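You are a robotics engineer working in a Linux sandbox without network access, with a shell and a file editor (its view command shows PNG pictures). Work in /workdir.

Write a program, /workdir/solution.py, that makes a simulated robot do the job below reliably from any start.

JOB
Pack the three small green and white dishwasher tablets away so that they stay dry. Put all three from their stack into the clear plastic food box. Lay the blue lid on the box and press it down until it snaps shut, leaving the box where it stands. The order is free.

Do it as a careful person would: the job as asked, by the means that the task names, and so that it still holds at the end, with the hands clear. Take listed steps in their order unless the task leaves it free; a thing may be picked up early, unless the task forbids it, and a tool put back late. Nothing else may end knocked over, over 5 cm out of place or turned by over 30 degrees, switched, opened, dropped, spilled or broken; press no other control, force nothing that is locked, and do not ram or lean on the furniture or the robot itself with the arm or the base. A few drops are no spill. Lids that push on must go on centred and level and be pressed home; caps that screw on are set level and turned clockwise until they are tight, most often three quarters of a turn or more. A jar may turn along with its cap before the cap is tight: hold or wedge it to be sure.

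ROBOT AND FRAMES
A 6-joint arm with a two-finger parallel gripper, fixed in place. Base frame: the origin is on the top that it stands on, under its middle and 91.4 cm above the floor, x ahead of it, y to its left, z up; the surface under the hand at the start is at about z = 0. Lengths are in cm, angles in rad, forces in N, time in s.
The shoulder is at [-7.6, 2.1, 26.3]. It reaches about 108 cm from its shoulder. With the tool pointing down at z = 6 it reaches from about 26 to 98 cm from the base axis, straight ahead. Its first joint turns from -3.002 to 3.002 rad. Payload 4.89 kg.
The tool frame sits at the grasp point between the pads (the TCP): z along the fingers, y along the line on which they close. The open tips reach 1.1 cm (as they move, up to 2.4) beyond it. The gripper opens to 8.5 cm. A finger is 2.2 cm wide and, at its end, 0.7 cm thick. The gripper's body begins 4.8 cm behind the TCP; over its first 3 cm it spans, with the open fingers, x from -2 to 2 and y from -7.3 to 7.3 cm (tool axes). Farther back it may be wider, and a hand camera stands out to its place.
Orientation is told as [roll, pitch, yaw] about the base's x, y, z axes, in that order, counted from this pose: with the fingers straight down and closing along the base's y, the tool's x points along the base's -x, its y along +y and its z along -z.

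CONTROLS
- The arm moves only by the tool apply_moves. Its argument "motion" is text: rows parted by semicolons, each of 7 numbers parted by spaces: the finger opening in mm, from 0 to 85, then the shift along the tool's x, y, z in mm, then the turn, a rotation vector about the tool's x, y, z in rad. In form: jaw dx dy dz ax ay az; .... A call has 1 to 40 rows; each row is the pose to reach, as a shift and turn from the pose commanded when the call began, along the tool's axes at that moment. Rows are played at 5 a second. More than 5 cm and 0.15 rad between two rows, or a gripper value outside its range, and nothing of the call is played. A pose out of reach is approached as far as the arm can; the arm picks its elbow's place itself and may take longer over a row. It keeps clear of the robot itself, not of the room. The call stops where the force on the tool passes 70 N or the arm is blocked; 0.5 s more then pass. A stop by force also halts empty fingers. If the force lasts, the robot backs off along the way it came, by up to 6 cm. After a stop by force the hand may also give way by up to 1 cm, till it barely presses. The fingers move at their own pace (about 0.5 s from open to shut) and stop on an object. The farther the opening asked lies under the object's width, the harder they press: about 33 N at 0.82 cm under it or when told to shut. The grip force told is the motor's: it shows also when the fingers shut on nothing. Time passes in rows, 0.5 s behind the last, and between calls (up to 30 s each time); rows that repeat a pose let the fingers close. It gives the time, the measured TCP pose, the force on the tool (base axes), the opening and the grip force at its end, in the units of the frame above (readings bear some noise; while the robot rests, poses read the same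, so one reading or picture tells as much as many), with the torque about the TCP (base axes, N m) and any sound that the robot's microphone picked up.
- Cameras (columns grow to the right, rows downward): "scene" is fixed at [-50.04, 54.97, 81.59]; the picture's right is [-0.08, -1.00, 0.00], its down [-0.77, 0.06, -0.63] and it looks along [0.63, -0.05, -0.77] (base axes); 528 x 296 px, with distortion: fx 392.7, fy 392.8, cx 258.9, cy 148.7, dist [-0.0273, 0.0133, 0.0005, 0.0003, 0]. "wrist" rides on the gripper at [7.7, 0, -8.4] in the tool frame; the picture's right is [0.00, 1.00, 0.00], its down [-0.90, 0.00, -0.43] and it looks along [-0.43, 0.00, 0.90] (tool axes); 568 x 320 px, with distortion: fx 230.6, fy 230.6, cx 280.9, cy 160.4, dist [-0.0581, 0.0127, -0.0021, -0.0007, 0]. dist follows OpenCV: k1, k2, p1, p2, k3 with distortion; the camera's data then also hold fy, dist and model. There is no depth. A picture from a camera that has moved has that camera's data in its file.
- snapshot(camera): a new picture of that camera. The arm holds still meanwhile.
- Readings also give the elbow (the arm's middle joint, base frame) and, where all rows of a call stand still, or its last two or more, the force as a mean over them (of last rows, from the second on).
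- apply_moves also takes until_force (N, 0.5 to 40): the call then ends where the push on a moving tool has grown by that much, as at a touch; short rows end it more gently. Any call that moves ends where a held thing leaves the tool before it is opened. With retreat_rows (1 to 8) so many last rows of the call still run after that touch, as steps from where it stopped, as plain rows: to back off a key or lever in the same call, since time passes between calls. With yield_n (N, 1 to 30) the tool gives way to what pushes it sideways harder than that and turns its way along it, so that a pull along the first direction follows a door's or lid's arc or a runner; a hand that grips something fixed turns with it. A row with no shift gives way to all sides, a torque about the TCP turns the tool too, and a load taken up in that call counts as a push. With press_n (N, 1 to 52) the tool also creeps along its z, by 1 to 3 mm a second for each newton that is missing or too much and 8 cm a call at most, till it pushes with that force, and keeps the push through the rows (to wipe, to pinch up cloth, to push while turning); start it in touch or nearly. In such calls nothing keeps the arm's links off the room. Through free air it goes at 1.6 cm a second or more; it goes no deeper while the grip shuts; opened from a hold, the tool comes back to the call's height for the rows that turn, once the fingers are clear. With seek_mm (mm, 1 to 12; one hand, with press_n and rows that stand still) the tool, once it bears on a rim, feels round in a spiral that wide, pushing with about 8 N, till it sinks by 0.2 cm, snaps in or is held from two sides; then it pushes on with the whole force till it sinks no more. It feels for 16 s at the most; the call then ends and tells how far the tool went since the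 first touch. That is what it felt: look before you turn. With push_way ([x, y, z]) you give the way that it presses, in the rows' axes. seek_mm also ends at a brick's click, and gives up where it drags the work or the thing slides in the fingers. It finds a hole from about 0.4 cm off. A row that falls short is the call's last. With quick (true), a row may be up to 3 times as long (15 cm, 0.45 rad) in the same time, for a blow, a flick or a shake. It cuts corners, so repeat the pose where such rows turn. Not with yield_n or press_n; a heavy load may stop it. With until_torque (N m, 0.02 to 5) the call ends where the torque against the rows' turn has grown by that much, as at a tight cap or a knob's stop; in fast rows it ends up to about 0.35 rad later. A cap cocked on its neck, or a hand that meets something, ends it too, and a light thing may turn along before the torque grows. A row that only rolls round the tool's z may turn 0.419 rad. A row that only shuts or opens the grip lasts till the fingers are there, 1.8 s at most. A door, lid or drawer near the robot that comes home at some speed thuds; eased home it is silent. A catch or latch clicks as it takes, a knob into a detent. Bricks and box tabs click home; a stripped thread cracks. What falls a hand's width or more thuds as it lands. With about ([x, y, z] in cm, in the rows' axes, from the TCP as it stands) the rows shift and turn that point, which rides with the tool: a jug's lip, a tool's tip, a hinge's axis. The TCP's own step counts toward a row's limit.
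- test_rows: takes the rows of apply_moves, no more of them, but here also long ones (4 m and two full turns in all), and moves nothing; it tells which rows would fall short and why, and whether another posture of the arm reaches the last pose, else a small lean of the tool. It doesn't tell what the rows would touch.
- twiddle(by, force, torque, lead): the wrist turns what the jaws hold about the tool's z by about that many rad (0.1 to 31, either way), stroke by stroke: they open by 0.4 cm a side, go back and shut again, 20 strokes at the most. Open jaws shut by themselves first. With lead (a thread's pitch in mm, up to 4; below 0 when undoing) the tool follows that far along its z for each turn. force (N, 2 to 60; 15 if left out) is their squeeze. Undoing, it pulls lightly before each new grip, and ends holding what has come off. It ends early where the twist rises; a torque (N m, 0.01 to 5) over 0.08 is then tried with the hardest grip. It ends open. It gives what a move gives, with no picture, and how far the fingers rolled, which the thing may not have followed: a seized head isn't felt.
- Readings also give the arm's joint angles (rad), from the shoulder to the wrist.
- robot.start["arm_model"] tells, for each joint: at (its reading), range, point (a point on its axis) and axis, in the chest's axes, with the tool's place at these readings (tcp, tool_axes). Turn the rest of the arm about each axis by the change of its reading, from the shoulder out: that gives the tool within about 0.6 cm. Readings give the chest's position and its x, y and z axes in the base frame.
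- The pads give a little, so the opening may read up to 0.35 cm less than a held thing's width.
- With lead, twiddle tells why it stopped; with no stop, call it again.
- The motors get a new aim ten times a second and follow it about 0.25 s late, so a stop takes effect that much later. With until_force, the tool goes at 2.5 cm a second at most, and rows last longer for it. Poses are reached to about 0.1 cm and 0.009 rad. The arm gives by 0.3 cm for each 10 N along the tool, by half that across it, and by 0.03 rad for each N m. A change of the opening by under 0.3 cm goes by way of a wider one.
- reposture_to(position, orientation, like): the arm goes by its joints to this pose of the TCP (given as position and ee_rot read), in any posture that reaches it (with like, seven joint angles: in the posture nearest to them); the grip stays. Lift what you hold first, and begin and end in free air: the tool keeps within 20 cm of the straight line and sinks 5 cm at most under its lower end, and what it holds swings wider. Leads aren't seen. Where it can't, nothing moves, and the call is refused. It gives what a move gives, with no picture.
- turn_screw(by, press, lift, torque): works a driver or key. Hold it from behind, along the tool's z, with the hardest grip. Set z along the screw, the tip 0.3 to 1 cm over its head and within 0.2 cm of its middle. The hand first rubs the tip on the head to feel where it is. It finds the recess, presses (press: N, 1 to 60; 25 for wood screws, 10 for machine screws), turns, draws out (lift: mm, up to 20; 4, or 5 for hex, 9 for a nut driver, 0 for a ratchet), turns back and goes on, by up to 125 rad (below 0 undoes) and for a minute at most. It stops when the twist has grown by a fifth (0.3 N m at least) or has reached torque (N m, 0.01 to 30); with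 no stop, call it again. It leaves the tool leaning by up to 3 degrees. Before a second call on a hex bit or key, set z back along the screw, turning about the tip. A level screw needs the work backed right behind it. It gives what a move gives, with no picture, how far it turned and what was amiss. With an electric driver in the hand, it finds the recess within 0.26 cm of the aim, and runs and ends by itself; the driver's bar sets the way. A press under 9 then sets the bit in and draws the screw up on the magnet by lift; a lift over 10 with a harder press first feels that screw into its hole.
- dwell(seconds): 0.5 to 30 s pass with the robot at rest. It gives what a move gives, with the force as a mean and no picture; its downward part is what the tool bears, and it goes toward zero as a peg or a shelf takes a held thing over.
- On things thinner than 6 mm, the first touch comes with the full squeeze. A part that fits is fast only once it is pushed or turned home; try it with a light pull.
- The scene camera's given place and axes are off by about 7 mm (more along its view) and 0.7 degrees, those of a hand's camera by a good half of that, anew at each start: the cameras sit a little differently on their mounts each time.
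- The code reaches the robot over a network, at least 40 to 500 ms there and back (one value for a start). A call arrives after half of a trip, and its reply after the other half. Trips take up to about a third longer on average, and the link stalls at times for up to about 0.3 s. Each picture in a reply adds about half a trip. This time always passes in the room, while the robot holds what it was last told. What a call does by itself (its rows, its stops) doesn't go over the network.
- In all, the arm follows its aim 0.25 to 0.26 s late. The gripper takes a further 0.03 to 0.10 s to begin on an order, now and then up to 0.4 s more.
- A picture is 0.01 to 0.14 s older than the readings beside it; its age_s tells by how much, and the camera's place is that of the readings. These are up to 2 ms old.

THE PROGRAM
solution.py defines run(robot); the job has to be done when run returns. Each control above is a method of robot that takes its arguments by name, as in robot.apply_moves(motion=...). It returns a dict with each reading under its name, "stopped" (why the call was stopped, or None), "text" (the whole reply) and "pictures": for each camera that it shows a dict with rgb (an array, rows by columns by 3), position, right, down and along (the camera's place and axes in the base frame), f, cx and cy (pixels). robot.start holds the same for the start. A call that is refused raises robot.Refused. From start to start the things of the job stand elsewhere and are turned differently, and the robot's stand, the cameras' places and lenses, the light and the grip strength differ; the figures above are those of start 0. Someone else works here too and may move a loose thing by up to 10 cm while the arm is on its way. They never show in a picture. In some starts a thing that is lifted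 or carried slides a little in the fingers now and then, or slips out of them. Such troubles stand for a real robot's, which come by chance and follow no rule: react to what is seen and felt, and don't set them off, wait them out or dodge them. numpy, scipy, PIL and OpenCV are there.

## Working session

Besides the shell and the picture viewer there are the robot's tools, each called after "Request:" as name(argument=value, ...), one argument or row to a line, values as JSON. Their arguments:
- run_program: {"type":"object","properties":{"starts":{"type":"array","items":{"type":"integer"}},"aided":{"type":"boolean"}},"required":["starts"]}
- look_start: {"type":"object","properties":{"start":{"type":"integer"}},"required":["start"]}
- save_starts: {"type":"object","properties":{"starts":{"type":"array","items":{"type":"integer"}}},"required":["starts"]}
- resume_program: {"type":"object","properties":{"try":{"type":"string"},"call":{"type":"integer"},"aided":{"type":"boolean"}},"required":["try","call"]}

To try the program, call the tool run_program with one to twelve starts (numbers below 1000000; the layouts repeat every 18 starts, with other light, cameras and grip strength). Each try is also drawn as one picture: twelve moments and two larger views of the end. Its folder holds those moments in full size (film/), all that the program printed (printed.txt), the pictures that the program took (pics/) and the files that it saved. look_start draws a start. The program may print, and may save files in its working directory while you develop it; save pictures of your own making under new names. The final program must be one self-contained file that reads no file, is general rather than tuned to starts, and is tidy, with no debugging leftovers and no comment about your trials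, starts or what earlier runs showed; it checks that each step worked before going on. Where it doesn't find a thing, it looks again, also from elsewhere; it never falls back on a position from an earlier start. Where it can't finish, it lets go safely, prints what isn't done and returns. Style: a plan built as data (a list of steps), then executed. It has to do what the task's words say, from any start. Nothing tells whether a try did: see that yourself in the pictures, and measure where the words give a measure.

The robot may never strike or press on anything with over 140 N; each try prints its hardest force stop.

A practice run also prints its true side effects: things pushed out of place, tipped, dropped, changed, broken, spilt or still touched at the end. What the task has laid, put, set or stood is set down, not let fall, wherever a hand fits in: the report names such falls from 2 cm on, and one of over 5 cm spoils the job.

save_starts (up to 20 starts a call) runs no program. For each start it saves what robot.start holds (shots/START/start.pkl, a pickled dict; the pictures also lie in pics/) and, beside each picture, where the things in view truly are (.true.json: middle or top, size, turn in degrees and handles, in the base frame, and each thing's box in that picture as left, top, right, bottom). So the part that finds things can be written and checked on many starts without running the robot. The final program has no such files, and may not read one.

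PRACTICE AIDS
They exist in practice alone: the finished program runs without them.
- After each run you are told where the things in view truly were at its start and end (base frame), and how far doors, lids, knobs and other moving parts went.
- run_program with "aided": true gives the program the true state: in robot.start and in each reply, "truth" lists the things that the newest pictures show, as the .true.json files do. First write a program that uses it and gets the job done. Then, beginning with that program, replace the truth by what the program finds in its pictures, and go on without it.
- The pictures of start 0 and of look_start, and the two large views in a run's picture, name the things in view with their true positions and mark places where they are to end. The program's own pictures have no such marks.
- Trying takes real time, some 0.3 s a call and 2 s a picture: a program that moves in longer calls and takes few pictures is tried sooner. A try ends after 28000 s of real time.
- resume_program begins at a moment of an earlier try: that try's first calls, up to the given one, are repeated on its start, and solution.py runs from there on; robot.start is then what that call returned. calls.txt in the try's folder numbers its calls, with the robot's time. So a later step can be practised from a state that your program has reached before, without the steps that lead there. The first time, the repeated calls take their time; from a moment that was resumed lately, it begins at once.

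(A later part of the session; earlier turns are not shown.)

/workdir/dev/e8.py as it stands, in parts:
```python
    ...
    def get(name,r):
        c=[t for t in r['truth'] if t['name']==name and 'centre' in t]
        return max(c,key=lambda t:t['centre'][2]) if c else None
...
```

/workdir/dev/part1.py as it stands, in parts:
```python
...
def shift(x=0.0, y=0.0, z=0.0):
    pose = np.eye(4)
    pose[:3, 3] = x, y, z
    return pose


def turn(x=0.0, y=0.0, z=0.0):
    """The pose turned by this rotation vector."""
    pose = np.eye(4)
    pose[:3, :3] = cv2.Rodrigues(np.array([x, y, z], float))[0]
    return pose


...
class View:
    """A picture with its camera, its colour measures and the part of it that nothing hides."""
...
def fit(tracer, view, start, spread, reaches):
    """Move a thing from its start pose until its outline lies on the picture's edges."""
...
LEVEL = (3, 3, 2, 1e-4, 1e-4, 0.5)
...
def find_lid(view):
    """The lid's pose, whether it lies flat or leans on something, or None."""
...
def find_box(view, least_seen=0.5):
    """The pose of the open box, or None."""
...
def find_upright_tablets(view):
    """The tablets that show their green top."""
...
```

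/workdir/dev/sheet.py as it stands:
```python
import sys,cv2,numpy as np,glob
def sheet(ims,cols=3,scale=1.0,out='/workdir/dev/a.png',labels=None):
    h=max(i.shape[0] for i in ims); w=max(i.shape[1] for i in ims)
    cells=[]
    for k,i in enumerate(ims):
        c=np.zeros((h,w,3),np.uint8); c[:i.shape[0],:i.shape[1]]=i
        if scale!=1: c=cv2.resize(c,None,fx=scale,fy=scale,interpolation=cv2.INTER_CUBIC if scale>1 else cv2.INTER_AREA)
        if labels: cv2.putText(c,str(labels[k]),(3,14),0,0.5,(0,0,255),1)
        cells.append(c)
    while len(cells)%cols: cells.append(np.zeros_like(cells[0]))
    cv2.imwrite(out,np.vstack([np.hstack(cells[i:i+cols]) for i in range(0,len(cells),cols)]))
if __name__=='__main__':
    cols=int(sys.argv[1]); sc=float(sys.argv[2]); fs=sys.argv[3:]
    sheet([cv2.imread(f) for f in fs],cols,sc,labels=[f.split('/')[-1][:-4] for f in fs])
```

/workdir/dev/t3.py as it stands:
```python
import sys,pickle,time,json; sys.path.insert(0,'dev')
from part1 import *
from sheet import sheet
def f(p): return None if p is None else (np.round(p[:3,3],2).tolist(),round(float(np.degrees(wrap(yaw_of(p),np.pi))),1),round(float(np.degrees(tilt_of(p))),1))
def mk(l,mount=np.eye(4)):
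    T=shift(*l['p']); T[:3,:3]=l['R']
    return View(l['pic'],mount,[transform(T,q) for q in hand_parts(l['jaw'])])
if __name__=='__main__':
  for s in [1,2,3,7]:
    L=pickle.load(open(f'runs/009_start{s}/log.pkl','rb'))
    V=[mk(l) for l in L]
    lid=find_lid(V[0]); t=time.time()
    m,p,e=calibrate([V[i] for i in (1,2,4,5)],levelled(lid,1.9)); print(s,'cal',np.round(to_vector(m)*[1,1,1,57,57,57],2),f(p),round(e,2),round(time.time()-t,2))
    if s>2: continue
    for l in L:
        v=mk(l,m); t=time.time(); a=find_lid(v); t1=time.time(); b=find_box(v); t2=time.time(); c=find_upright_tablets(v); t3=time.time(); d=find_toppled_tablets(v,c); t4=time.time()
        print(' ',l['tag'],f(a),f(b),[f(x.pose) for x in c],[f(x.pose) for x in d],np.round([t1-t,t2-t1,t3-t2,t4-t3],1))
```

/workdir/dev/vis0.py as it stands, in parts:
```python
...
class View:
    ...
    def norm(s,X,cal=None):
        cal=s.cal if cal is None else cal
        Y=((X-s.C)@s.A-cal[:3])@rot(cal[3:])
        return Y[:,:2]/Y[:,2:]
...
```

View /workdir/dev/a.png

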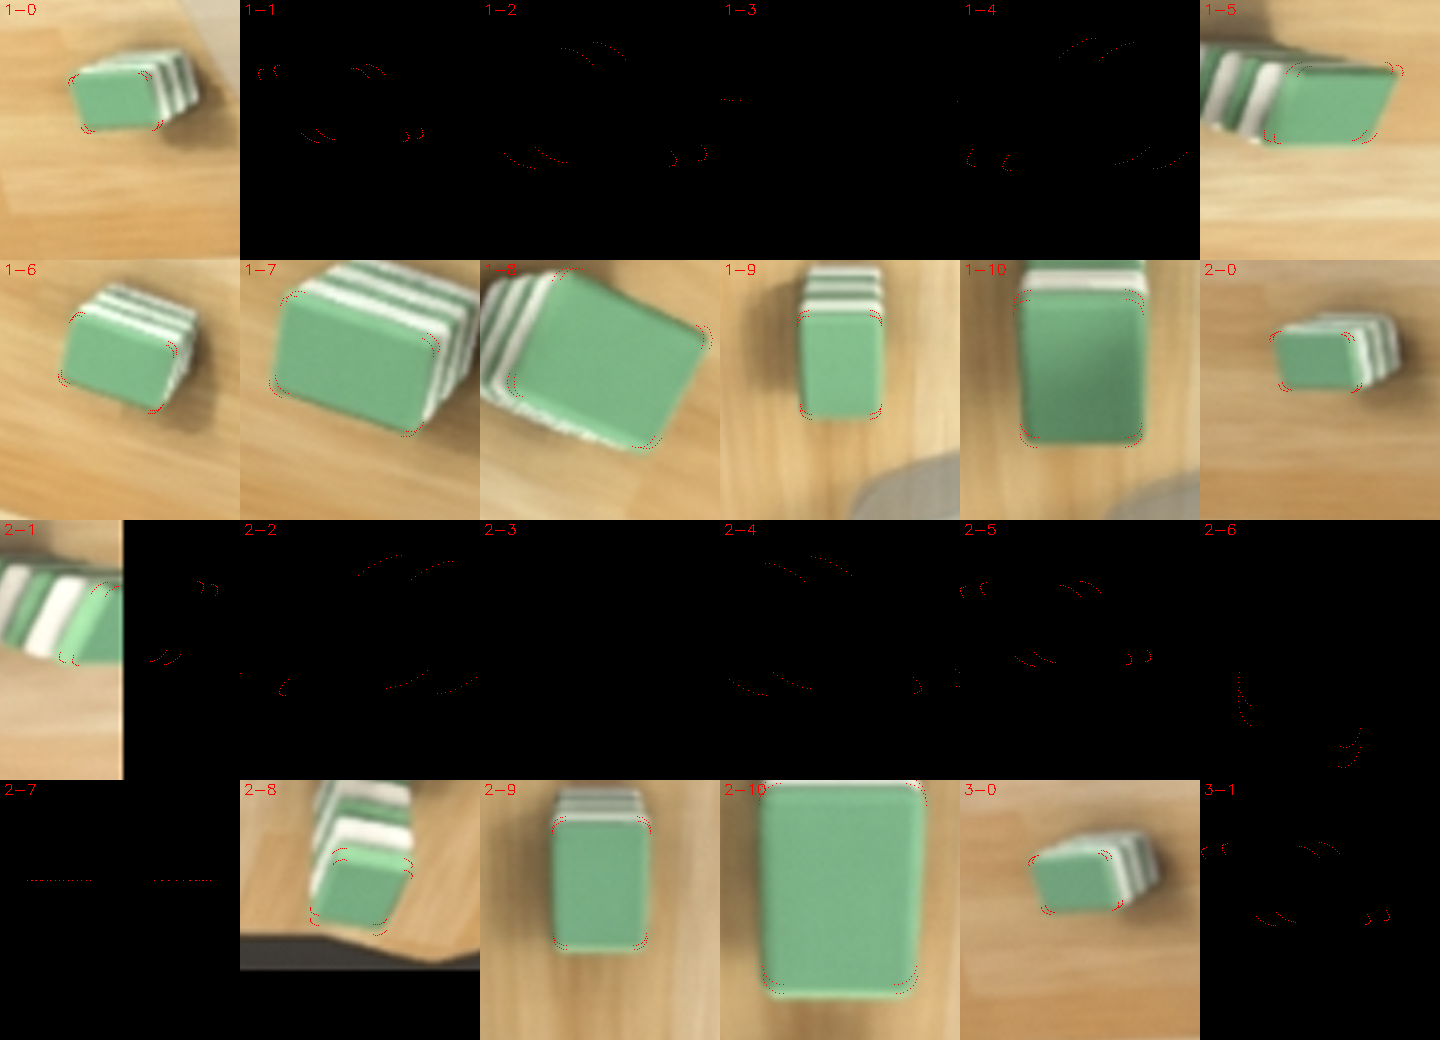

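```bash
cd /workdir && cat > dev/t5.py <<'EOF'
import sys,pickle; sys.path.insert(0,'dev')
import part1
from part1 import *
from t3 import mk,f
data=pickle.load(open('dev/tabviews.pkl','rb'))
Ls={s:pickle.load(open(f'runs/009_start{s}/log.pkl','rb')) for s in [1,2,3,7]}
for gamma in (1.0,1.6,2.2):
  print('gamma',gamma)
  for s,i,v,t in data:
    rgb=255*(np.array(Ls[s][i]['pic']['rgb'],np.float32)/255)**gamma
    rgb=cv2.GaussianBlur(rgb,(0,0),0.6)
    v.greenness=rgb[...,1]-rgb[...,0]
    P=shift(*t['centre'])@turn(z=np.radians(t['yaw']))
    r=fit(green_edges,v,P,LEVEL,(4,3,2,2))
    if r.seen>0.9: print('  ',s,i,round(norm(v.camera[:3,3]-t['centre']),1),np.round(r.pose[:3,3]-t['centre'],2),round(r.match,2))
EOF
python3 dev/t5.py | pr -3 -t -w 200
```

```text
gamma 1.0							   gamma 1.6							      gamma 2.2
   1 0 46.6 [ 0.19 -0.8	 -1.44] 1.0				      1 0 46.6 [ 0.02 -0.48 -0.82] 1.0				      	 1 0 46.6 [-0.22  0.03	0.09] 0.92
   1 5 42.4 [-0.34 -0.61 -0.66] 1.0				      1 5 42.4 [-0.32 -0.42 -0.47] 1.0				      	 1 5 42.4 [-0.28 -0.23 -0.28] 0.97
   1 6 33.1 [ 0.26 -0.16 -0.91] 1.0				      1 6 33.1 [ 0.17 -0.11 -0.66] 1.0				      	 1 6 33.1 [ 0.06 -0.07 -0.41] 1.0
   1 7 23.8 [ 0.21 -0.2	 -0.61] 1.0				      1 7 23.8 [ 0.18 -0.19 -0.54] 1.0				      	 1 7 23.8 [ 0.13 -0.16 -0.44] 1.0
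   1 8 22.8 [-0.08 -0.09 -0.26] 1.0				      1 8 22.8 [-0.09 -0.06 -0.18] 0.94				      	 1 8 22.8 [-0.1	 -0.03 -0.09] 0.96
   1 9 29.1 [-0.01  0.3	 -0.6 ] 1.0				      1 9 29.1 [-0.04  0.29 -0.57] 1.0				      	 1 9 29.1 [-0.05  0.25 -0.49] 1.0
   1 10 19.3 [-0.08  0.17 -0.3 ] 1.0				      1 10 19.3 [-0.08	0.12 -0.21] 1.0				      	 1 10 19.3 [-0.1   0.04 -0.08] 1.0
   2 0 46.6 [-0.26 -0.49 -1.25] 1.0				      2 0 46.6 [-0.07 -0.01 -0.35] 1.0				      	 2 0 46.6 [0.04 0.29 0.19] 1.0
   2 8 34.2 [-0.21 -0.37 -0.46] 1.0				      2 8 34.2 [-0.09 -0.14 -0.28] 1.0				      	 2 8 34.2 [ 0.01  0.03 -0.14] 1.0
   2 9 25.3 [ 0.14  0.14 -0.29] 1.0				      2 9 25.3 [ 0.14  0.15 -0.33] 1.0				      	 2 9 25.3 [ 0.14  0.17 -0.35] 1.0
   2 10 15.2 [ 0.14  0.12 -0.15] 1.0				      2 10 15.2 [ 0.13	0.13 -0.15] 1.0				      	 2 10 15.2 [ 0.13  0.14 -0.17] 1.0
   3 0 46.0 [ 0.28 -0.72 -1.28] 1.0				      3 0 46.0 [ 0.08 -0.32 -0.56] 0.96				      	 3 0 46.0 [-0.07  0.02	0.04] 0.92
   3 8 31.4 [-0.01 -0.21 -0.17] 1.0				      3 8 31.4 [-0.02 -0.   -0.01] 1.0				      	 3 8 31.4 [-0.03  0.19	0.14] 1.0
   3 9 24.7 [ 0.02  0.07 -0.35] 1.0				      3 9 24.7 [ 0.    0.05 -0.29] 1.0				      	 3 9 24.7 [-0.	  0.06 -0.3 ] 1.0
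   3 10 14.6 [-0.01  0.01 -0.12] 1.0				      3 10 14.6 [-0.02	0.   -0.11] 1.0				      	 3 10 14.6 [-0.02 -0.	-0.11] 1.0
   7 0 46.8 [ 0.09 -0.87 -1.36] 1.0				      7 0 46.8 [ 0.01 -0.7  -1.04] 1.0				      	 7 0 46.8 [-0.05 -0.55 -0.74] 0.92
   7 8 24.8 [ 0.04 -0.57 -0.56] 1.0				      7 8 24.8 [-0.02 -0.44 -0.39] 1.0				      	 7 8 24.8 [-0.08 -0.3  -0.21] 1.0
   7 9 25.0 [-0.06  0.08 -0.47] 1.0				      7 9 25.0 [-0.09  0.05 -0.37] 1.0				      	 7 9 25.0 [-0.12  0.04 -0.32] 1.0
   7 10 14.6 [-0.05 -0.06 -0.14] 1.0				      7 10 14.6 [-0.05 -0.06 -0.13] 1.0				      	 7 10 14.6 [-0.06 -0.06 -0.14] 1.0
```

```bash
cd /workdir && cat dev/e8.py; cat > dev/t6.py <<'EOF'
import sys,pickle,json,glob; sys.path.insert(0,'dev')
from part1 import *
for s in range(18):
    st=pickle.load(open(f'shots/{s}/start.pkl','rb'))
    T={}
    for fn in sorted(glob.glob(f'shots/{s}/pics/*.true.json')):
        j=json.load(open(fn))
        for t in (j if isinstance(j,list) else j.get('things',[])):
            if 'centre' in t: T[(t['name'],tuple(t['centre']))]=t
    g=lambda n:[t for k,t in T.items() if n in k[0]]
    b=g('food box'); l=g('lid'); tb=g('tablet')
    print(s,st['position'],st['ee_rot'],'box',[(t['centre'][:2],t['yaw']) for t in b],'lid',[(t['centre'][:2],t['yaw']) for t in l],'tab',[(t['centre'][:2],t['yaw']) for t in tb][:1],[(k[0],k[1]) for k in T if not any(n in k[0] for n in ('food box','lid','tablet'))])
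print(st['arm_model']); print(st.keys())
EOF
python3 dev/t6.py
```

```text
def run(robot):
    a=Arm(robot)
    def get(name,r):
        c=[t for t in r['truth'] if t['name']==name and 'centre' in t]
        return max(c,key=lambda t:t['centre'][2]) if c else None
    tab=get('dishwasher tablet',robot.start); box=get('food box',robot.start)
    ty=np.radians(tab['yaw']); T=np.array(tab['centre'][:2]+[0]); L=T-43*np.array([np.cos(ty),np.sin(ty),0]); B=np.array(box['centre'][:2]+[0])
    def near(yaw,p,per=np.pi):
        az=np.arctan2(p[1],p[0]); return yaw+per*np.round((az-yaw)/per)
    def view(c,yaw,z,ahead,side=0,tag=''):
        R=down(yaw); p=c+R[:,0]*(ahead-7.7)+R[:,1]*side; p[2]=z
        y0=Rot.from_matrix(a.cR@R0.T).as_euler('xyz')[2]; az=np.arctan2(p[1],p[0]); y0=y0+2*np.pi*np.round((az-y0)/(2*np.pi))
        if abs(yaw-y0)>2: a.go((a.cp+p)/2,down((yaw+y0)/2))
        a.go(p,R,hold=1); a.snap('wrist',tag)
    a.go(a.cp*[1,1,0]+[0,0,36])
    M=(T+L)/2; az=np.arctan2(M[1],M[0])
    view(M,az-np.pi/2+0.01,36,9,tag='survey')
    y=near(ty+np.pi/2-0.01,L)
    y2=y+np.pi*np.sign(np.arctan2(L[1],L[0])-y)
    view(L,y,22,8,7,tag='lid'); view(L,y,11,5,-2,tag='lid')
    view(L,(y+y2)/2,16,7,0,tag='lid')
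    view(L,y2,11,5,-2,tag='lid'); view(L,y2,22,8,7,tag='lid')
    by=near(np.radians(box['yaw'])+np.pi/2,B)
    view(B,by,24,6,tag='box'); view(B,by,14.5,3.5,tag='box'); view(B,by+np.pi*np.sign(np.arctan2(B[1],B[0])-by),14.5,3.5,tag='box')
    view(T,near(ty,T),20,7,tag='tab'); view(T,near(ty,T),10,5,tag='tab')
    a.save()
0 [2.0, 63.27, 32.9] [0.0, 0.0, 0.0] box [([1.1, 57.0], -61.0)] lid [([4.0, 83.0], -90.0)] tab [([4.0, 40.0], -90.0)] [('cereal bowl', (25.0, 81.0, 3.4)), ('dinner plate', (29.5, 58.5, 1.3))]Traceback (most recent call last):
  File "/workdir/dev/t6.py", line 12, in <module>
    print(s,st['position'],st['ee_rot'],'box',[(t['centre'][:2],t['yaw']) for t in b],'lid',[(t['centre'][:2],t['yaw']) for t in l],'tab',[(t['centre'][:2],t['yaw']) for t in tb][:1],[(k[0],k[1]) for k in T if not any(n in k[0] for n in ('food box','lid','tablet'))])
                                                                                                              ~^^^^^^^
KeyError: 'yaw'
```

View /workdir/dev/m_scene0.png

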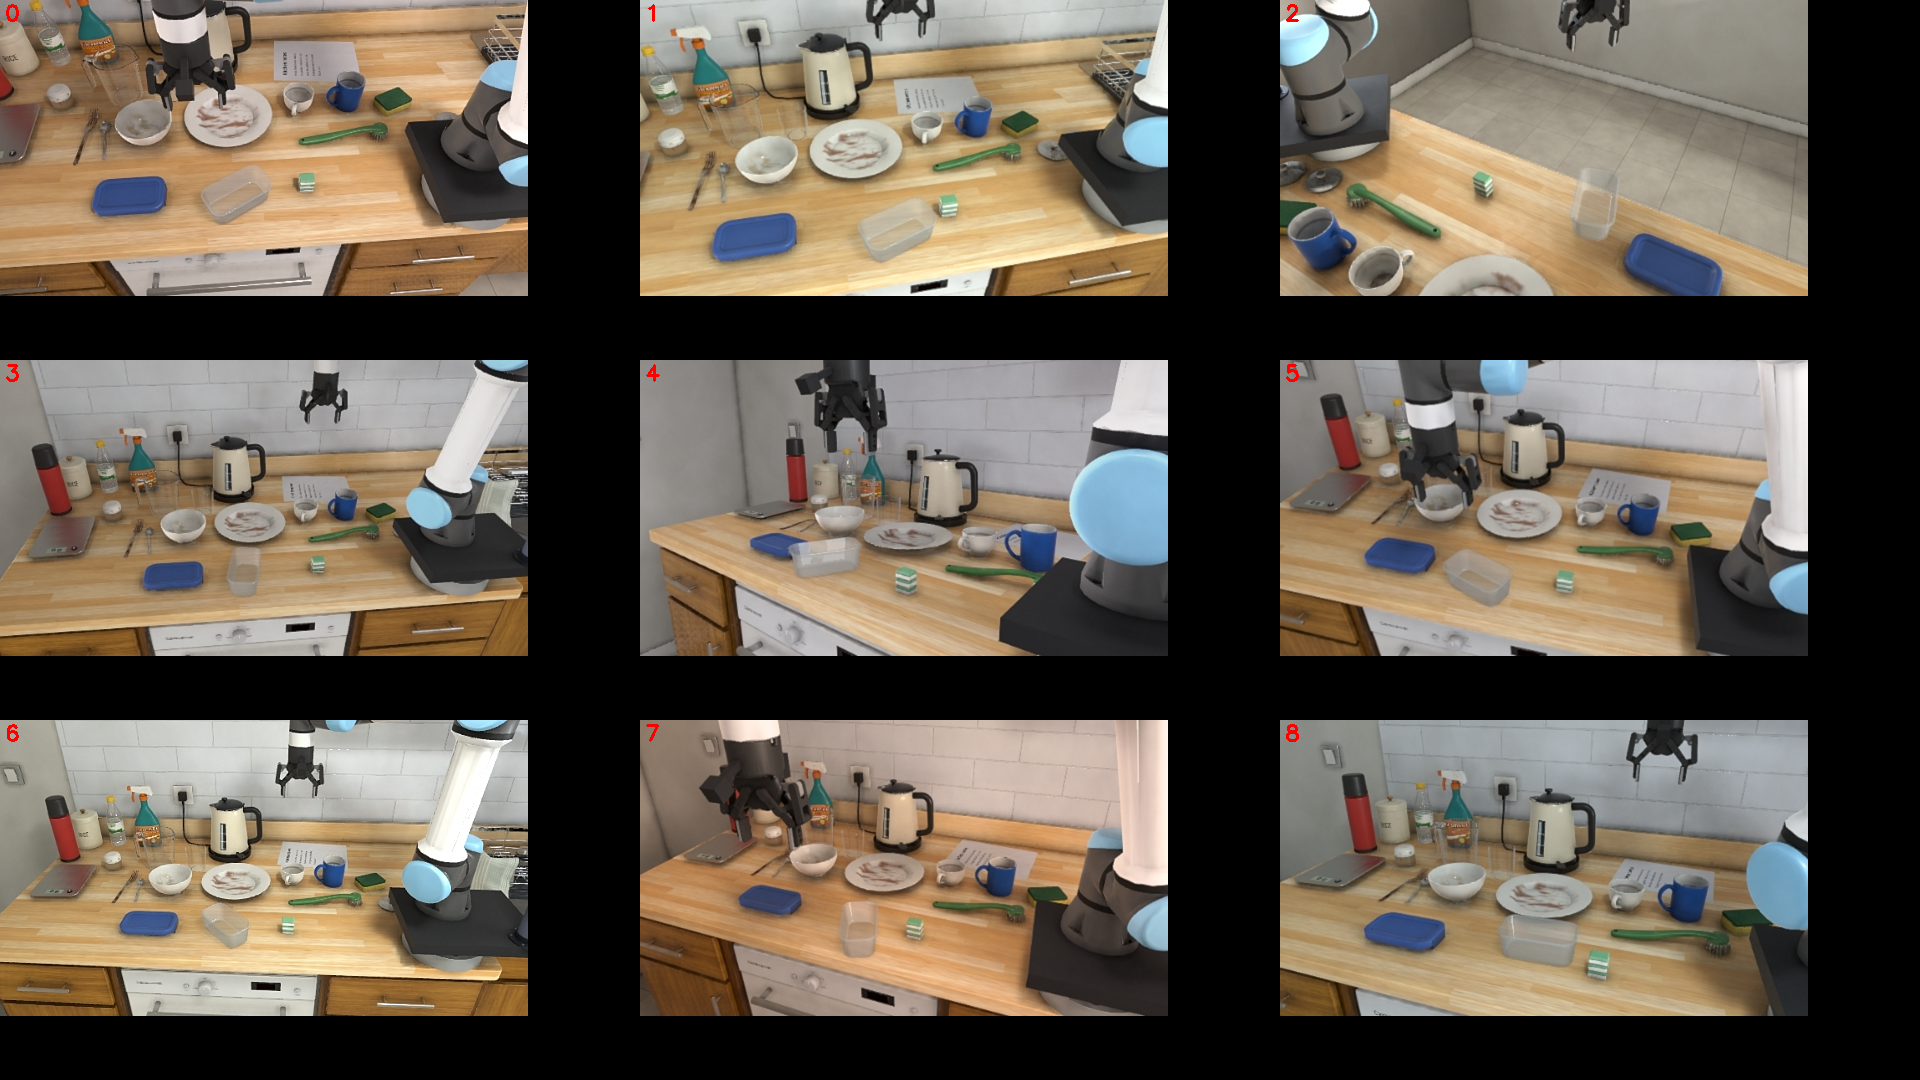

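```bash
cd /workdir && sed -i "s/t\['yaw'\]/t.get('yaw')/g" dev/t6.py && python3 dev/t6.py | cut -c1-330
```

```text
0 [2.0, 63.27, 32.9] [0.0, 0.0, 0.0] box [([1.1, 57.0], -61.0)] lid [([4.0, 83.0], -90.0)] tab [([4.0, 40.0], -90.0)] [('cereal bowl', (25.0, 81.0, 3.4)), ('dinner plate', (29.5, 58.5, 1.3))]
1 [28.08, 51.52, 34.13] [0.0, 0.0, 0.0] box [([-1.4, 57.7], -70.0)] lid [([55.1, 68.4], None)] tab [([4.0, 45.0], -90.0)] [('teacup', (31.5, 43.5, 3.1)), ('dinner plate', (29.5, 63.5, 1.3)), ('kettle switch', (45.4, 63.2, 3.8)), ('mug', (32.5, 30.0, 4.8)), ('dish brush', (19.5, 32.0, 2.0)), ('kettle', (55.0, 65.6, 11.4)), ('tumb
2 [22.25, 59.9, 28.96] [0.0, 0.0, 0.0] box [([44.0, 54.3], 151.0)] lid [] tab [([31.1, 32.5], -135.0)] []
3 [31.95, 34.99, 37.72] [0.0, 0.0, 0.0] box [([2.0, 62.0], -11.0)] lid [([55.1, 63.5], None)] tab [([4.0, 40.0], -90.0)] [('teacup', (31.5, 38.5, 3.1)), ('mug', (32.5, 25.0, 4.8)), ('dish brush', (19.5, 27.0, 2.0)), ('kettle switch', (45.3, 58.3, 3.8)), ('dinner plate', (29.5, 58.5, 1.3)), ('sponge', (31.5, 10.0, 1.6)), ('sheet 
4 [-7.6, 43.04, 30.16] [0.0, 0.0, 0.0] box [([2.3, 62.2], -30.0)] lid [] tab [([4.0, 40.0], -90.0)] [('dish brush', (19.5, 27.0, 2.0))]
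5 [-6.75, 61.92, 28.49] [0.0, 0.0, 0.0] box [([-0.5, 59.8], -111.0)] lid [([4.0, 83.0], -90.0)] tab [([4.0, 40.0], -90.0)] [('dishwasher program dial', (-7.2, 64.8, -13.7)), ('dishwasher power button', (-6.3, 70.8, -14.3)), ('cereal bowl', (25.0, 81.0, 3.4))]
6 [26.85, 42.61, 36.24] [0.0, 0.0, 0.0] box [([2.1, 63.9], -136.0)] lid [([55.1, 68.4], None)] tab [([4.0, 45.0], -90.0)] [('teacup', (31.5, 43.5, 3.1)), ('mug', (32.5, 30.0, 4.8)), ('dish brush', (19.5, 32.0, 2.0)), ('dinner plate', (29.5, 63.5, 1.3)), ('kettle switch', (45.4, 63.2, 3.8)), ('sponge', (31.5, 15.0, 1.6))]
7 [-25.92, 54.08, 36.97] [0.0, 0.0, 0.0] box [([-1.5, 52.4], -157.0)] lid [] tab [([4.0, 40.0], -90.0)] []
8 [33.47, 33.58, 33.08] [0.0, 0.0, 0.0] box [([7.2, 53.0], -88.0)] lid [([55.1, 63.5], None)] tab [([4.0, 40.0], -90.0)] [('teacup', (31.5, 38.5, 3.1)), ('mug', (32.5, 25.0, 4.8)), ('dish brush', (19.5, 27.0, 2.0)), ('sponge', (31.5, 10.0, 1.6)), ('sheet of paper', (55.0, 28.8, 0.0)), ('kettle switch', (45.3, 58.3, 3.8)), ('dinn
9 [-12.11, 48.21, 30.49] [0.0, 0.002, 0.0] box [([2.0, 64.0], 76.0)] lid [] tab [([4.0, 45.0], -90.0)] []
10 [1.04, 49.87, 30.8] [0.0, 0.0, 0.0] box [([3.0, 62.3], -72.0)] lid [] tab [([4.0, 45.0], -90.0)] [('dish brush', (19.5, 32.0, 2.0)), ('teacup', (31.5, 43.5, 3.1)), ('dinner plate', (29.5, 63.5, 1.3))]
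11 [-11.96, 48.86, 32.71] [0.0, 0.0, 0.0] box [([0.2, 64.2], -151.0)] lid [] tab [([4.0, 45.0], -90.0)] []
12 [33.12, 45.24, 35.83] [0.0, 0.0, 0.0] box [([6.1, 62.2], -113.0)] lid [([55.1, 63.5], None)] tab [([4.0, 40.0], -90.0)] [('teacup', (31.5, 38.5, 3.1)), ('kettle switch', (45.3, 58.3, 3.8)), ('dinner plate', (29.5, 58.5, 1.3)), ('mug', (32.5, 25.0, 4.8)), ('kettle', (55.0, 60.7, 11.4)), ('dish brush', (19.5, 27.0, 2.0)), ('tum
13 [-2.72, 49.73, 32.55] [0.0, 0.0, 0.0] box [([6.9, 64.0], -175.0)] lid [] tab [([4.0, 45.0], -90.0)] [('dish brush', (19.5, 32.0, 2.0))]
14 [-0.46, 50.57, 35.25] [0.0, 0.0, 0.0] box [([46.7, 50.3], 90.0)] lid [] tab [([31.1, 32.5], -135.0)] []
15 [10.16, 48.73, 33.45] [0.0, 0.0, 0.0] box [([7.0, 58.3], 97.0)] lid [] tab [([4.0, 40.0], -90.0)] [('teacup', (31.5, 38.5, 3.1)), ('dinner plate', (29.5, 58.5, 1.3)), ('dish brush', (19.5, 27.0, 2.0)), ('mug', (32.5, 25.0, 4.8))]
16 [40.33, 41.56, 27.83] [0.0, 0.0, 0.0] box [([-0.1, 53.0], -161.0)] lid [([55.1, 63.4], None)] tab [([4.0, 40.0], -90.0)] [('teacup', (31.5, 38.5, 3.1)), ('kettle switch', (45.4, 58.2, 3.8)), ('mug', (32.5, 25.0, 4.8)), ('kettle', (55.0, 60.6, 11.4)), ('dinner plate', (29.5, 58.5, 1.3)), ('sheet of paper', (55.0, 28.8, 0.0)), 
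17 [36.23, 41.55, 37.43] [0.0, 0.0, 0.002] box [([41.8, 46.3], 157.0)] lid [] tab [([31.1, 25.5], -135.0)] []
{'at': [0.67789, 0.02478, 0.0, 1.72945, 1.75423, 1.5708, 0.67701], 'range': [[-2.96706, 2.96706], [-1.65806, 1.95477], [0.0, 0.0], [0.03491, 2.86234], [-1.15192, 4.76475], [-2.96706, 2.96706], [-3.05433, 3.05433]], 'point': [[6.0, 0.0, 0.0], [-2.65, 10.75, 0.0], [-2.65, 10.75, 0.0], [6.38, 1.21, 42.49], [36.4, 25.38, 35.34], [28
dict_keys(['stopped', 'text', 't', 'position', 'ee_rot', 'wrist_force', 'moment', 'gripper_width', 'gripper_force', 'joint angles', 'elbow', 'chest position', 'chest axes', 'pictures', 'arm_model'])
```

```bash
cd /workdir && cat > dev/t7.py <<'EOF'
import sys,pickle,json,glob,time; sys.path.insert(0,'dev')
from part1 import *
from t3 import f
for s in range(18):
    st=pickle.load(open(f'shots/{s}/start.pkl','rb'))
    v=View(st['pictures']['scene']); t=time.time()
    print(s,'lid',f(find_lid(v)),'box',f(find_box(v)),'tab',[f(x.pose) for x in find_upright_tablets(v)],round(time.time()-t,1))
EOF
python3 dev/t7.py
```

```text
0 lid ([4.12, 81.97, 1.01], 89.8, 0.0) box None tab [([6.01, 38.16, 0.16], -89.7, 0.0)] 1.3
1 lid ([4.23, 88.17, 1.81], -89.4, 0.0) box None tab [([7.47, 44.21, 0.82], 90.0, 0.0), ([17.33, 24.4, 5.58], -15.3, 0.0)] 1.3
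2 lid ([61.55, 63.51, 2.84], 44.4, 0.0) box ([43.11, 55.49, 0.0], -29.1, 0.0) tab [([26.61, 33.87, 1.0], 44.9, 0.0)] 1.2
3 lid ([3.69, 85.08, 2.36], -88.8, 0.0) box None tab [] 1.2
4 lid None box None tab [([6.8, 41.36, 3.27], 77.1, 0.0)] 1.1
5 lid ([3.18, 83.28, 1.02], -89.8, 0.0) box None tab [([6.1, 40.45, 0.6], -89.1, 0.0)] 1.4
6 lid ([4.29, 87.91, 1.5], 89.5, 0.0) box None tab [] 1.1
7 lid ([3.42, 82.29, 2.88], 89.9, 0.0) box None tab [] 1.1
8 lid ([3.43, 83.44, 2.46], 89.6, 0.0) box None tab [([6.16, 40.72, 2.64], 89.4, 0.0)] 1.2
9 lid ([4.37, 88.9, 2.48], 90.0, 0.0) box None tab [([1.19, 44.92, 0.51], -89.8, 0.0)] 1.1
10 lid ([3.1, 86.81, 2.69], -89.1, 0.0) box None tab [([8.73, 43.33, 2.37], -88.1, 0.0)] 1.1
11 lid ([5.06, 89.28, 1.67], -89.8, 0.0) box ([49.23, 16.69, 0.0], -86.9, 0.0) tab [([8.75, 46.63, 1.53], -89.5, 0.0)] 1.2
12 lid ([3.84, 81.35, 2.72], 89.6, 0.0) box None tab [] 0.8
13 lid ([3.85, 89.56, 3.02], 89.3, 0.0) box None tab [([6.67, 48.18, 1.15], -90.0, 0.0)] 1.3
14 lid ([60.53, 61.7, 2.91], 45.8, 0.0) box ([18.05, -30.82, 0.0], 50.6, 0.0) tab [] 1.2
15 lid ([3.44, 84.09, 1.35], -89.6, 0.0) box None tab [([6.35, 38.97, -0.09], 88.5, 0.0), ([16.08, 22.16, 5.62], -24.7, 0.0)] 1.5
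16 lid None box None tab [] 1.1
17 lid ([61.84, 53.43, 1.77], 44.4, 0.0) box None tab [([33.32, 22.18, 1.21], 44.6, 0.0)] 1.3
```

```bash
cd /workdir && cut -c1-200 runs/010_start0/printed.txt | head -90; grep -h -o "'[^']*stopped[^']*'" runs/*/printed.txt | sort | uniq -c | sort -rn | head; ls runs/010_start0; head -5 runs/010_start0/calls.txt
```

```text
grip [3.9, 40.05, 6.24] [-0.004, -0.002, 1.568] [-0.21, -0.02, 0.3] [-0.02, -0.02, 0.04] 2.59 
19.4
low [-0.72, 60.33, 3.89] [0.199, -0.001, 0.504] [1.1, -0.6, -0.8] [-0.01, 0.0, 0.02] 2.59 
down [-0.83, 60.45, 3.65] [0.199, -0.001, 0.504] [0.5, -0.4, -0.4] [-0.03, 0.03, 0.01] 2.59 STOP
[-0.78819509 60.40639411  3.44165921]
    dish [-1.1, 60.8, 1.4] -151.0 12 [0.4, 2.5] | dish [4.0, 40.0, 2.4] -90.0 0 [1.6, 3.2] | dish [4.0, 40.0, 0.8] -90.0 0 [0.0, 1.6] | food [1.1, 57.0, 3.0] -61.0 0 [0.0, 6.1]
open [-0.83, 60.45, 3.64] [0.199, -0.001, 0.504] [0.04, -0.07, 0.17] [0.03, 0.01, 0.0] 3.13 
    dish [-1.1, 60.7, 1.2] -154.0 0 [0.4, 2.0] | dish [4.0, 40.0, 2.4] -90.0 0 [1.6, 3.2] | dish [4.0, 40.0, 0.8] -90.0 0 [0.0, 1.6] | food [1.0, 57.3, 3.0] -60.0 0 [0.0, 6.1]
    dish [-1.1, 60.7, 1.2] -154.0 0 [0.4, 2.0] | dish [4.0, 40.0, 2.4] -90.0 0 [1.6, 3.2] | dish [4.0, 40.0, 0.8] -90.0 0 [0.0, 1.6] | food [1.0, 57.3, 3.0] -60.0 0 [0.0, 6.1]
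grip [3.85, 40.0, 4.52] [-0.002, -0.002, 1.571] [0.15, 0.04, 0.63] [-0.01, 0.01, 0.01] 2.59 
20.1
low [2.9, 53.55, 3.93] [-0.199, -0.002, 0.509] [0.0, -0.4, 0.0] [0.0, 0.01, -0.03] 2.59 
down [2.92, 53.6, 3.49] [-0.199, -0.002, 0.509] [0.6, 0.1, 1.1] [0.02, 0.0, 0.02] 2.59 STOP
[ 2.98819509 53.59360589  3.44165921]
    dish [-1.1, 60.7, 1.2] -154.0 0 [0.4, 2.0] | dish [3.0, 53.2, 1.4] -151.0 12 [0.4, 2.5] | dish [4.0, 40.0, 0.8] -90.0 0 [0.0, 1.6] | food [1.0, 57.3, 3.0] -60.0 0 [0.0, 6.1]
open [2.92, 53.6, 3.48] [-0.199, -0.002, 0.509] [0.2, 0.14, 0.06] [0.0, 0.0, -0.03] 3.11 
    dish [-0.9, 60.4, 1.2] -154.0 0 [0.4, 2.0] | dish [2.9, 53.3, 1.2] -149.0 0 [0.4, 2.0] | dish [4.0, 40.0, 0.8] -90.0 0 [0.0, 1.6] | food [1.3, 56.8, 3.0] -61.0 0 [0.0, 6.1]
    dish [-0.9, 60.4, 1.2] -154.0 0 [0.4, 2.0] | dish [2.9, 53.3, 1.2] -149.0 0 [0.4, 2.0] | dish [4.0, 40.0, 0.8] -90.0 0 [0.0, 1.6] | food [1.3, 56.8, 3.0] -61.0 0 [0.0, 6.1]
grip [4.03, 39.97, 2.8] [-0.002, 0.0, 1.574] [-0.04, 0.09, 0.02] [0.01, -0.03, 0.02] 2.59 
20.0
low [1.11, 57.01, 3.74] [0.002, -0.002, 0.506] [0.5, 0.7, -0.2] [-0.01, -0.04, -0.02] 2.59 
down [1.11, 57.01, 3.2] [0.002, -0.002, 0.506] [-0.6, 0.2, 0.2] [-0.02, 0.0, 0.01] 2.59 STOP
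[ 1.1  57.    3.24]
    dish [-0.9, 60.4, 1.2] -154.0 0 [0.4, 2.0] | dish [2.9, 53.3, 1.2] -149.0 0 [0.4, 2.0] | dish [1.1, 57.0, 1.2] -151.0 0 [0.4, 2.0] | food [1.3, 56.8, 3.0] -61.0 0 [0.0, 6.1]
open [1.11, 57.01, 3.19] [0.002, -0.002, 0.506] [-0.08, -0.2, 0.08] [-0.01, -0.02, -0.01] 3.11 
    dish [-1.3, 61.1, 1.2] -150.0 0 [0.4, 2.0] | dish [3.2, 52.7, 1.2] -153.0 0 [0.4, 2.0] | dish [1.1, 57.0, 1.2] -151.0 0 [0.4, 2.0] | food [1.3, 56.8, 3.0] -61.0 0 [0.0, 6.1]
    dish [-1.3, 61.1, 1.2] -150.0 0 [0.4, 2.0] | dish [3.2, 52.7, 1.2] -153.0 0 [0.4, 2.0] | dish [1.1, 57.0, 1.2] -151.0 0 [0.4, 2.0] | food [1.3, 56.8, 3.0] -61.0 0 [0.0, 6.1]
shut [-0.32, 83.0, 4.73] [0.0, -0.002, 1.569] [0.06, -0.01, 0.0] [0.03, 0.01, -0.02] 1.21 
errors 0 0 0 [1.3, 56.8, 3.0] -61.0
   tab z 10.28 err [-0.02  0.04 -0.01] [-1.4, 1.0, -0.4] 1.21 
   slide z 10.21 err [ 0.06 -0.04 -0.08] [-0.1, -0.4, -1.0] 1.21 
   level z 9.43 err [-0.03  0.01  0.09] [0.2, 0.8, -0.9] 1.21 
   side z 9.31 err [-0.15 -0.01 -0.03] [0.5, 0.1, 0.8] 1.21 
   flat z 9.28 err [-0.15  0.01 -0.05] [0.1, 0.0, -0.7] 1.21 
   seat z 9.04 err [0.02 0.07 0.41] [-0.8, -1.1, 0.1] 1.21 STOP
    food [1.4, 57.4, 3.0] -61.0 0 [0.0, 6.1] | lid [1.4, 57.4, 6.2] -61.0 1 [5.2, 7.2]
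errors 0.25 0.25 0 [1.4, 57.3, 3.0] -61.0
   tab z 10.32 err [-0.05 -0.    0.03] [-0.6, 0.4, -1.4] 1.21 
   slide z 10.36 err [-0.1  -0.04  0.07] [-0.8, -0.2, -1.0] 1.21 
   level z 9.31 err [-0.1   0.03 -0.03] [-0.2, -0.3, -1.2] 1.21 
   side z 9.40 err [-0.12 -0.08  0.06] [-0.5, 0.6, -0.3] 1.21 
   flat z 9.28 err [-0.02  0.03 -0.05] [0.2, 0.1, -0.2] 1.21 
   seat z 9.01 err [-0.09 -0.02  0.38] [0.4, 0.4, 1.0] 1.21 STOP
    food [1.8, 57.7, 3.1] -61.0 1 [0.0, 6.2] | lid [1.8, 57.7, 6.2] -61.0 1 [5.2, 7.1]
errors -0.25 -0.25 0 [1.9, 57.7, 3.0] -61.0
   tab z 10.22 err [-0.03  0.01 -0.07] [-0.2, 0.0, 0.1] 1.21 
   slide z 10.18 err [-0.09 -0.04 -0.11] [0.7, 0.1, -0.5] 1.21 
   level z 9.69 err [ 0.03 -0.23  0.35] [0.6, -1.2, -0.2] 1.21 STOP
   side z 9.35 err [-0.03 -0.02  0.01] [0.3, -0.2, -0.2] 1.21 
   flat z 9.35 err [-0.06  0.03  0.02] [-0.7, -0.2, -1.5] 1.21 
   seat z 9.04 err [-0.01  0.02  0.41] [0.2, 0.7, 0.6] 1.21 STOP
    food [1.7, 58.3, 3.0] -61.0 0 [0.0, 6.1] | lid [1.7, 58.3, 6.2] -61.0 1 [5.2, 7.2]
errors 0.25 -0.25 0.015 [1.7, 58.3, 3.0] -61.0
   tab z 10.28 err [-0.01 -0.02 -0.01] [1.1, 0.2, -0.6] 1.21 
   slide z 10.23 err [-0.01  0.09 -0.06] [-0.6, -0.2, -1.0] 1.21 
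   level z 9.39 err [-0.08  0.01  0.05] [-0.1, 0.0, -0.5] 1.21 
   side z 9.36 err [-0.12  0.01  0.02] [0.6, 0.3, -0.9] 1.21 
   flat z 9.36 err [ 0.03 -0.02  0.03] [0.1, -0.3, 0.3] 1.21 
   seat z 9.02 err [0.09 0.05 0.39] [-0.2, -0.4, 0.7] 1.21 STOP
    food [1.8, 58.5, 3.0] -60.0 0 [0.0, 6.1] | lid [1.8, 58.5, 6.2] -60.0 1 [5.2, 7.1]
errors -0.25 0.25 -0.015 [1.8, 58.5, 3.0] -60.0
   tab z 10.33 err [-0.    0.11  0.04] [0.5, -0.1, -0.1] 1.21 
   slide z 10.32 err [0.02 0.07 0.03] [-0.2, 0.6, -1.1] 1.21 
   level z 9.44 err [0.01 0.01 0.1 ] [0.1, -0.4, -0.2] 1.21 STOP
   side z 9.39 err [-0.02  0.06  0.05] [-0.4, -0.3, 0.8] 1.21 
   flat z 9.38 err [-0.01  0.04  0.05] [-0.7, 0.5, -0.7] 1.21 
   seat z 9.02 err [-0.08  0.07  0.39] [-0.5, 0.1, 0.6] 1.21 STOP
    food [2.0, 59.4, 3.0] -61.0 0 [0.0, 6.1] | lid [1.9, 59.4, 6.2] -61.0 1 [5.2, 7.1]
errors 0 0 0.03 [2.0, 59.4, 3.0] -61.0
   tab z 10.30 err [-0.04  0.    0.01] [0.3, -0.3, -0.5] 1.21 
   slide z 10.31 err [-0.07  0.02  0.02] [-0.5, 0.4, -0.9] 1.21 
   level z 9.29 err [ 0.04 -0.04 -0.05] [-0.6, -0.6, -0.4] 1.21 
   side z 9.34 err [0.01 0.06 0.  ] [-0.2, -0.7, 0.2] 1.21 
   flat z 9.30 err [-0.07  0.07 -0.03] [-0.1, 0.5, 0.1] 1.21 
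   seat z 9.01 err [-0.05  0.03  0.38] [0.0, 0.8, 0.9] 1.21 STOP
    food [2.1, 59.9, 3.0] -60.0 0 [0.0, 6.1] | lid [2.1, 59.9, 6.2] -60.0 1 [5.2, 7.1]
      2 'stopped'
      1 'stopped in row 9: the force on the tool changed by as much as was asked; the commanded pos'
      1 'stopped in row 9'
      1 'stopped in row 28'
      1 'stopped in row 22: the force on the tool changed by as much as was asked; the commanded po'
      1 'stopped in row 22'
calls.txt
film
film.png
log.pkl
pics
printed.txt
solution.py
1 3.1 s apply_moves
2 4.5 s apply_moves
3 6.1 s apply_moves
4 7.2 s apply_moves
5 9.6 s apply_moves
```

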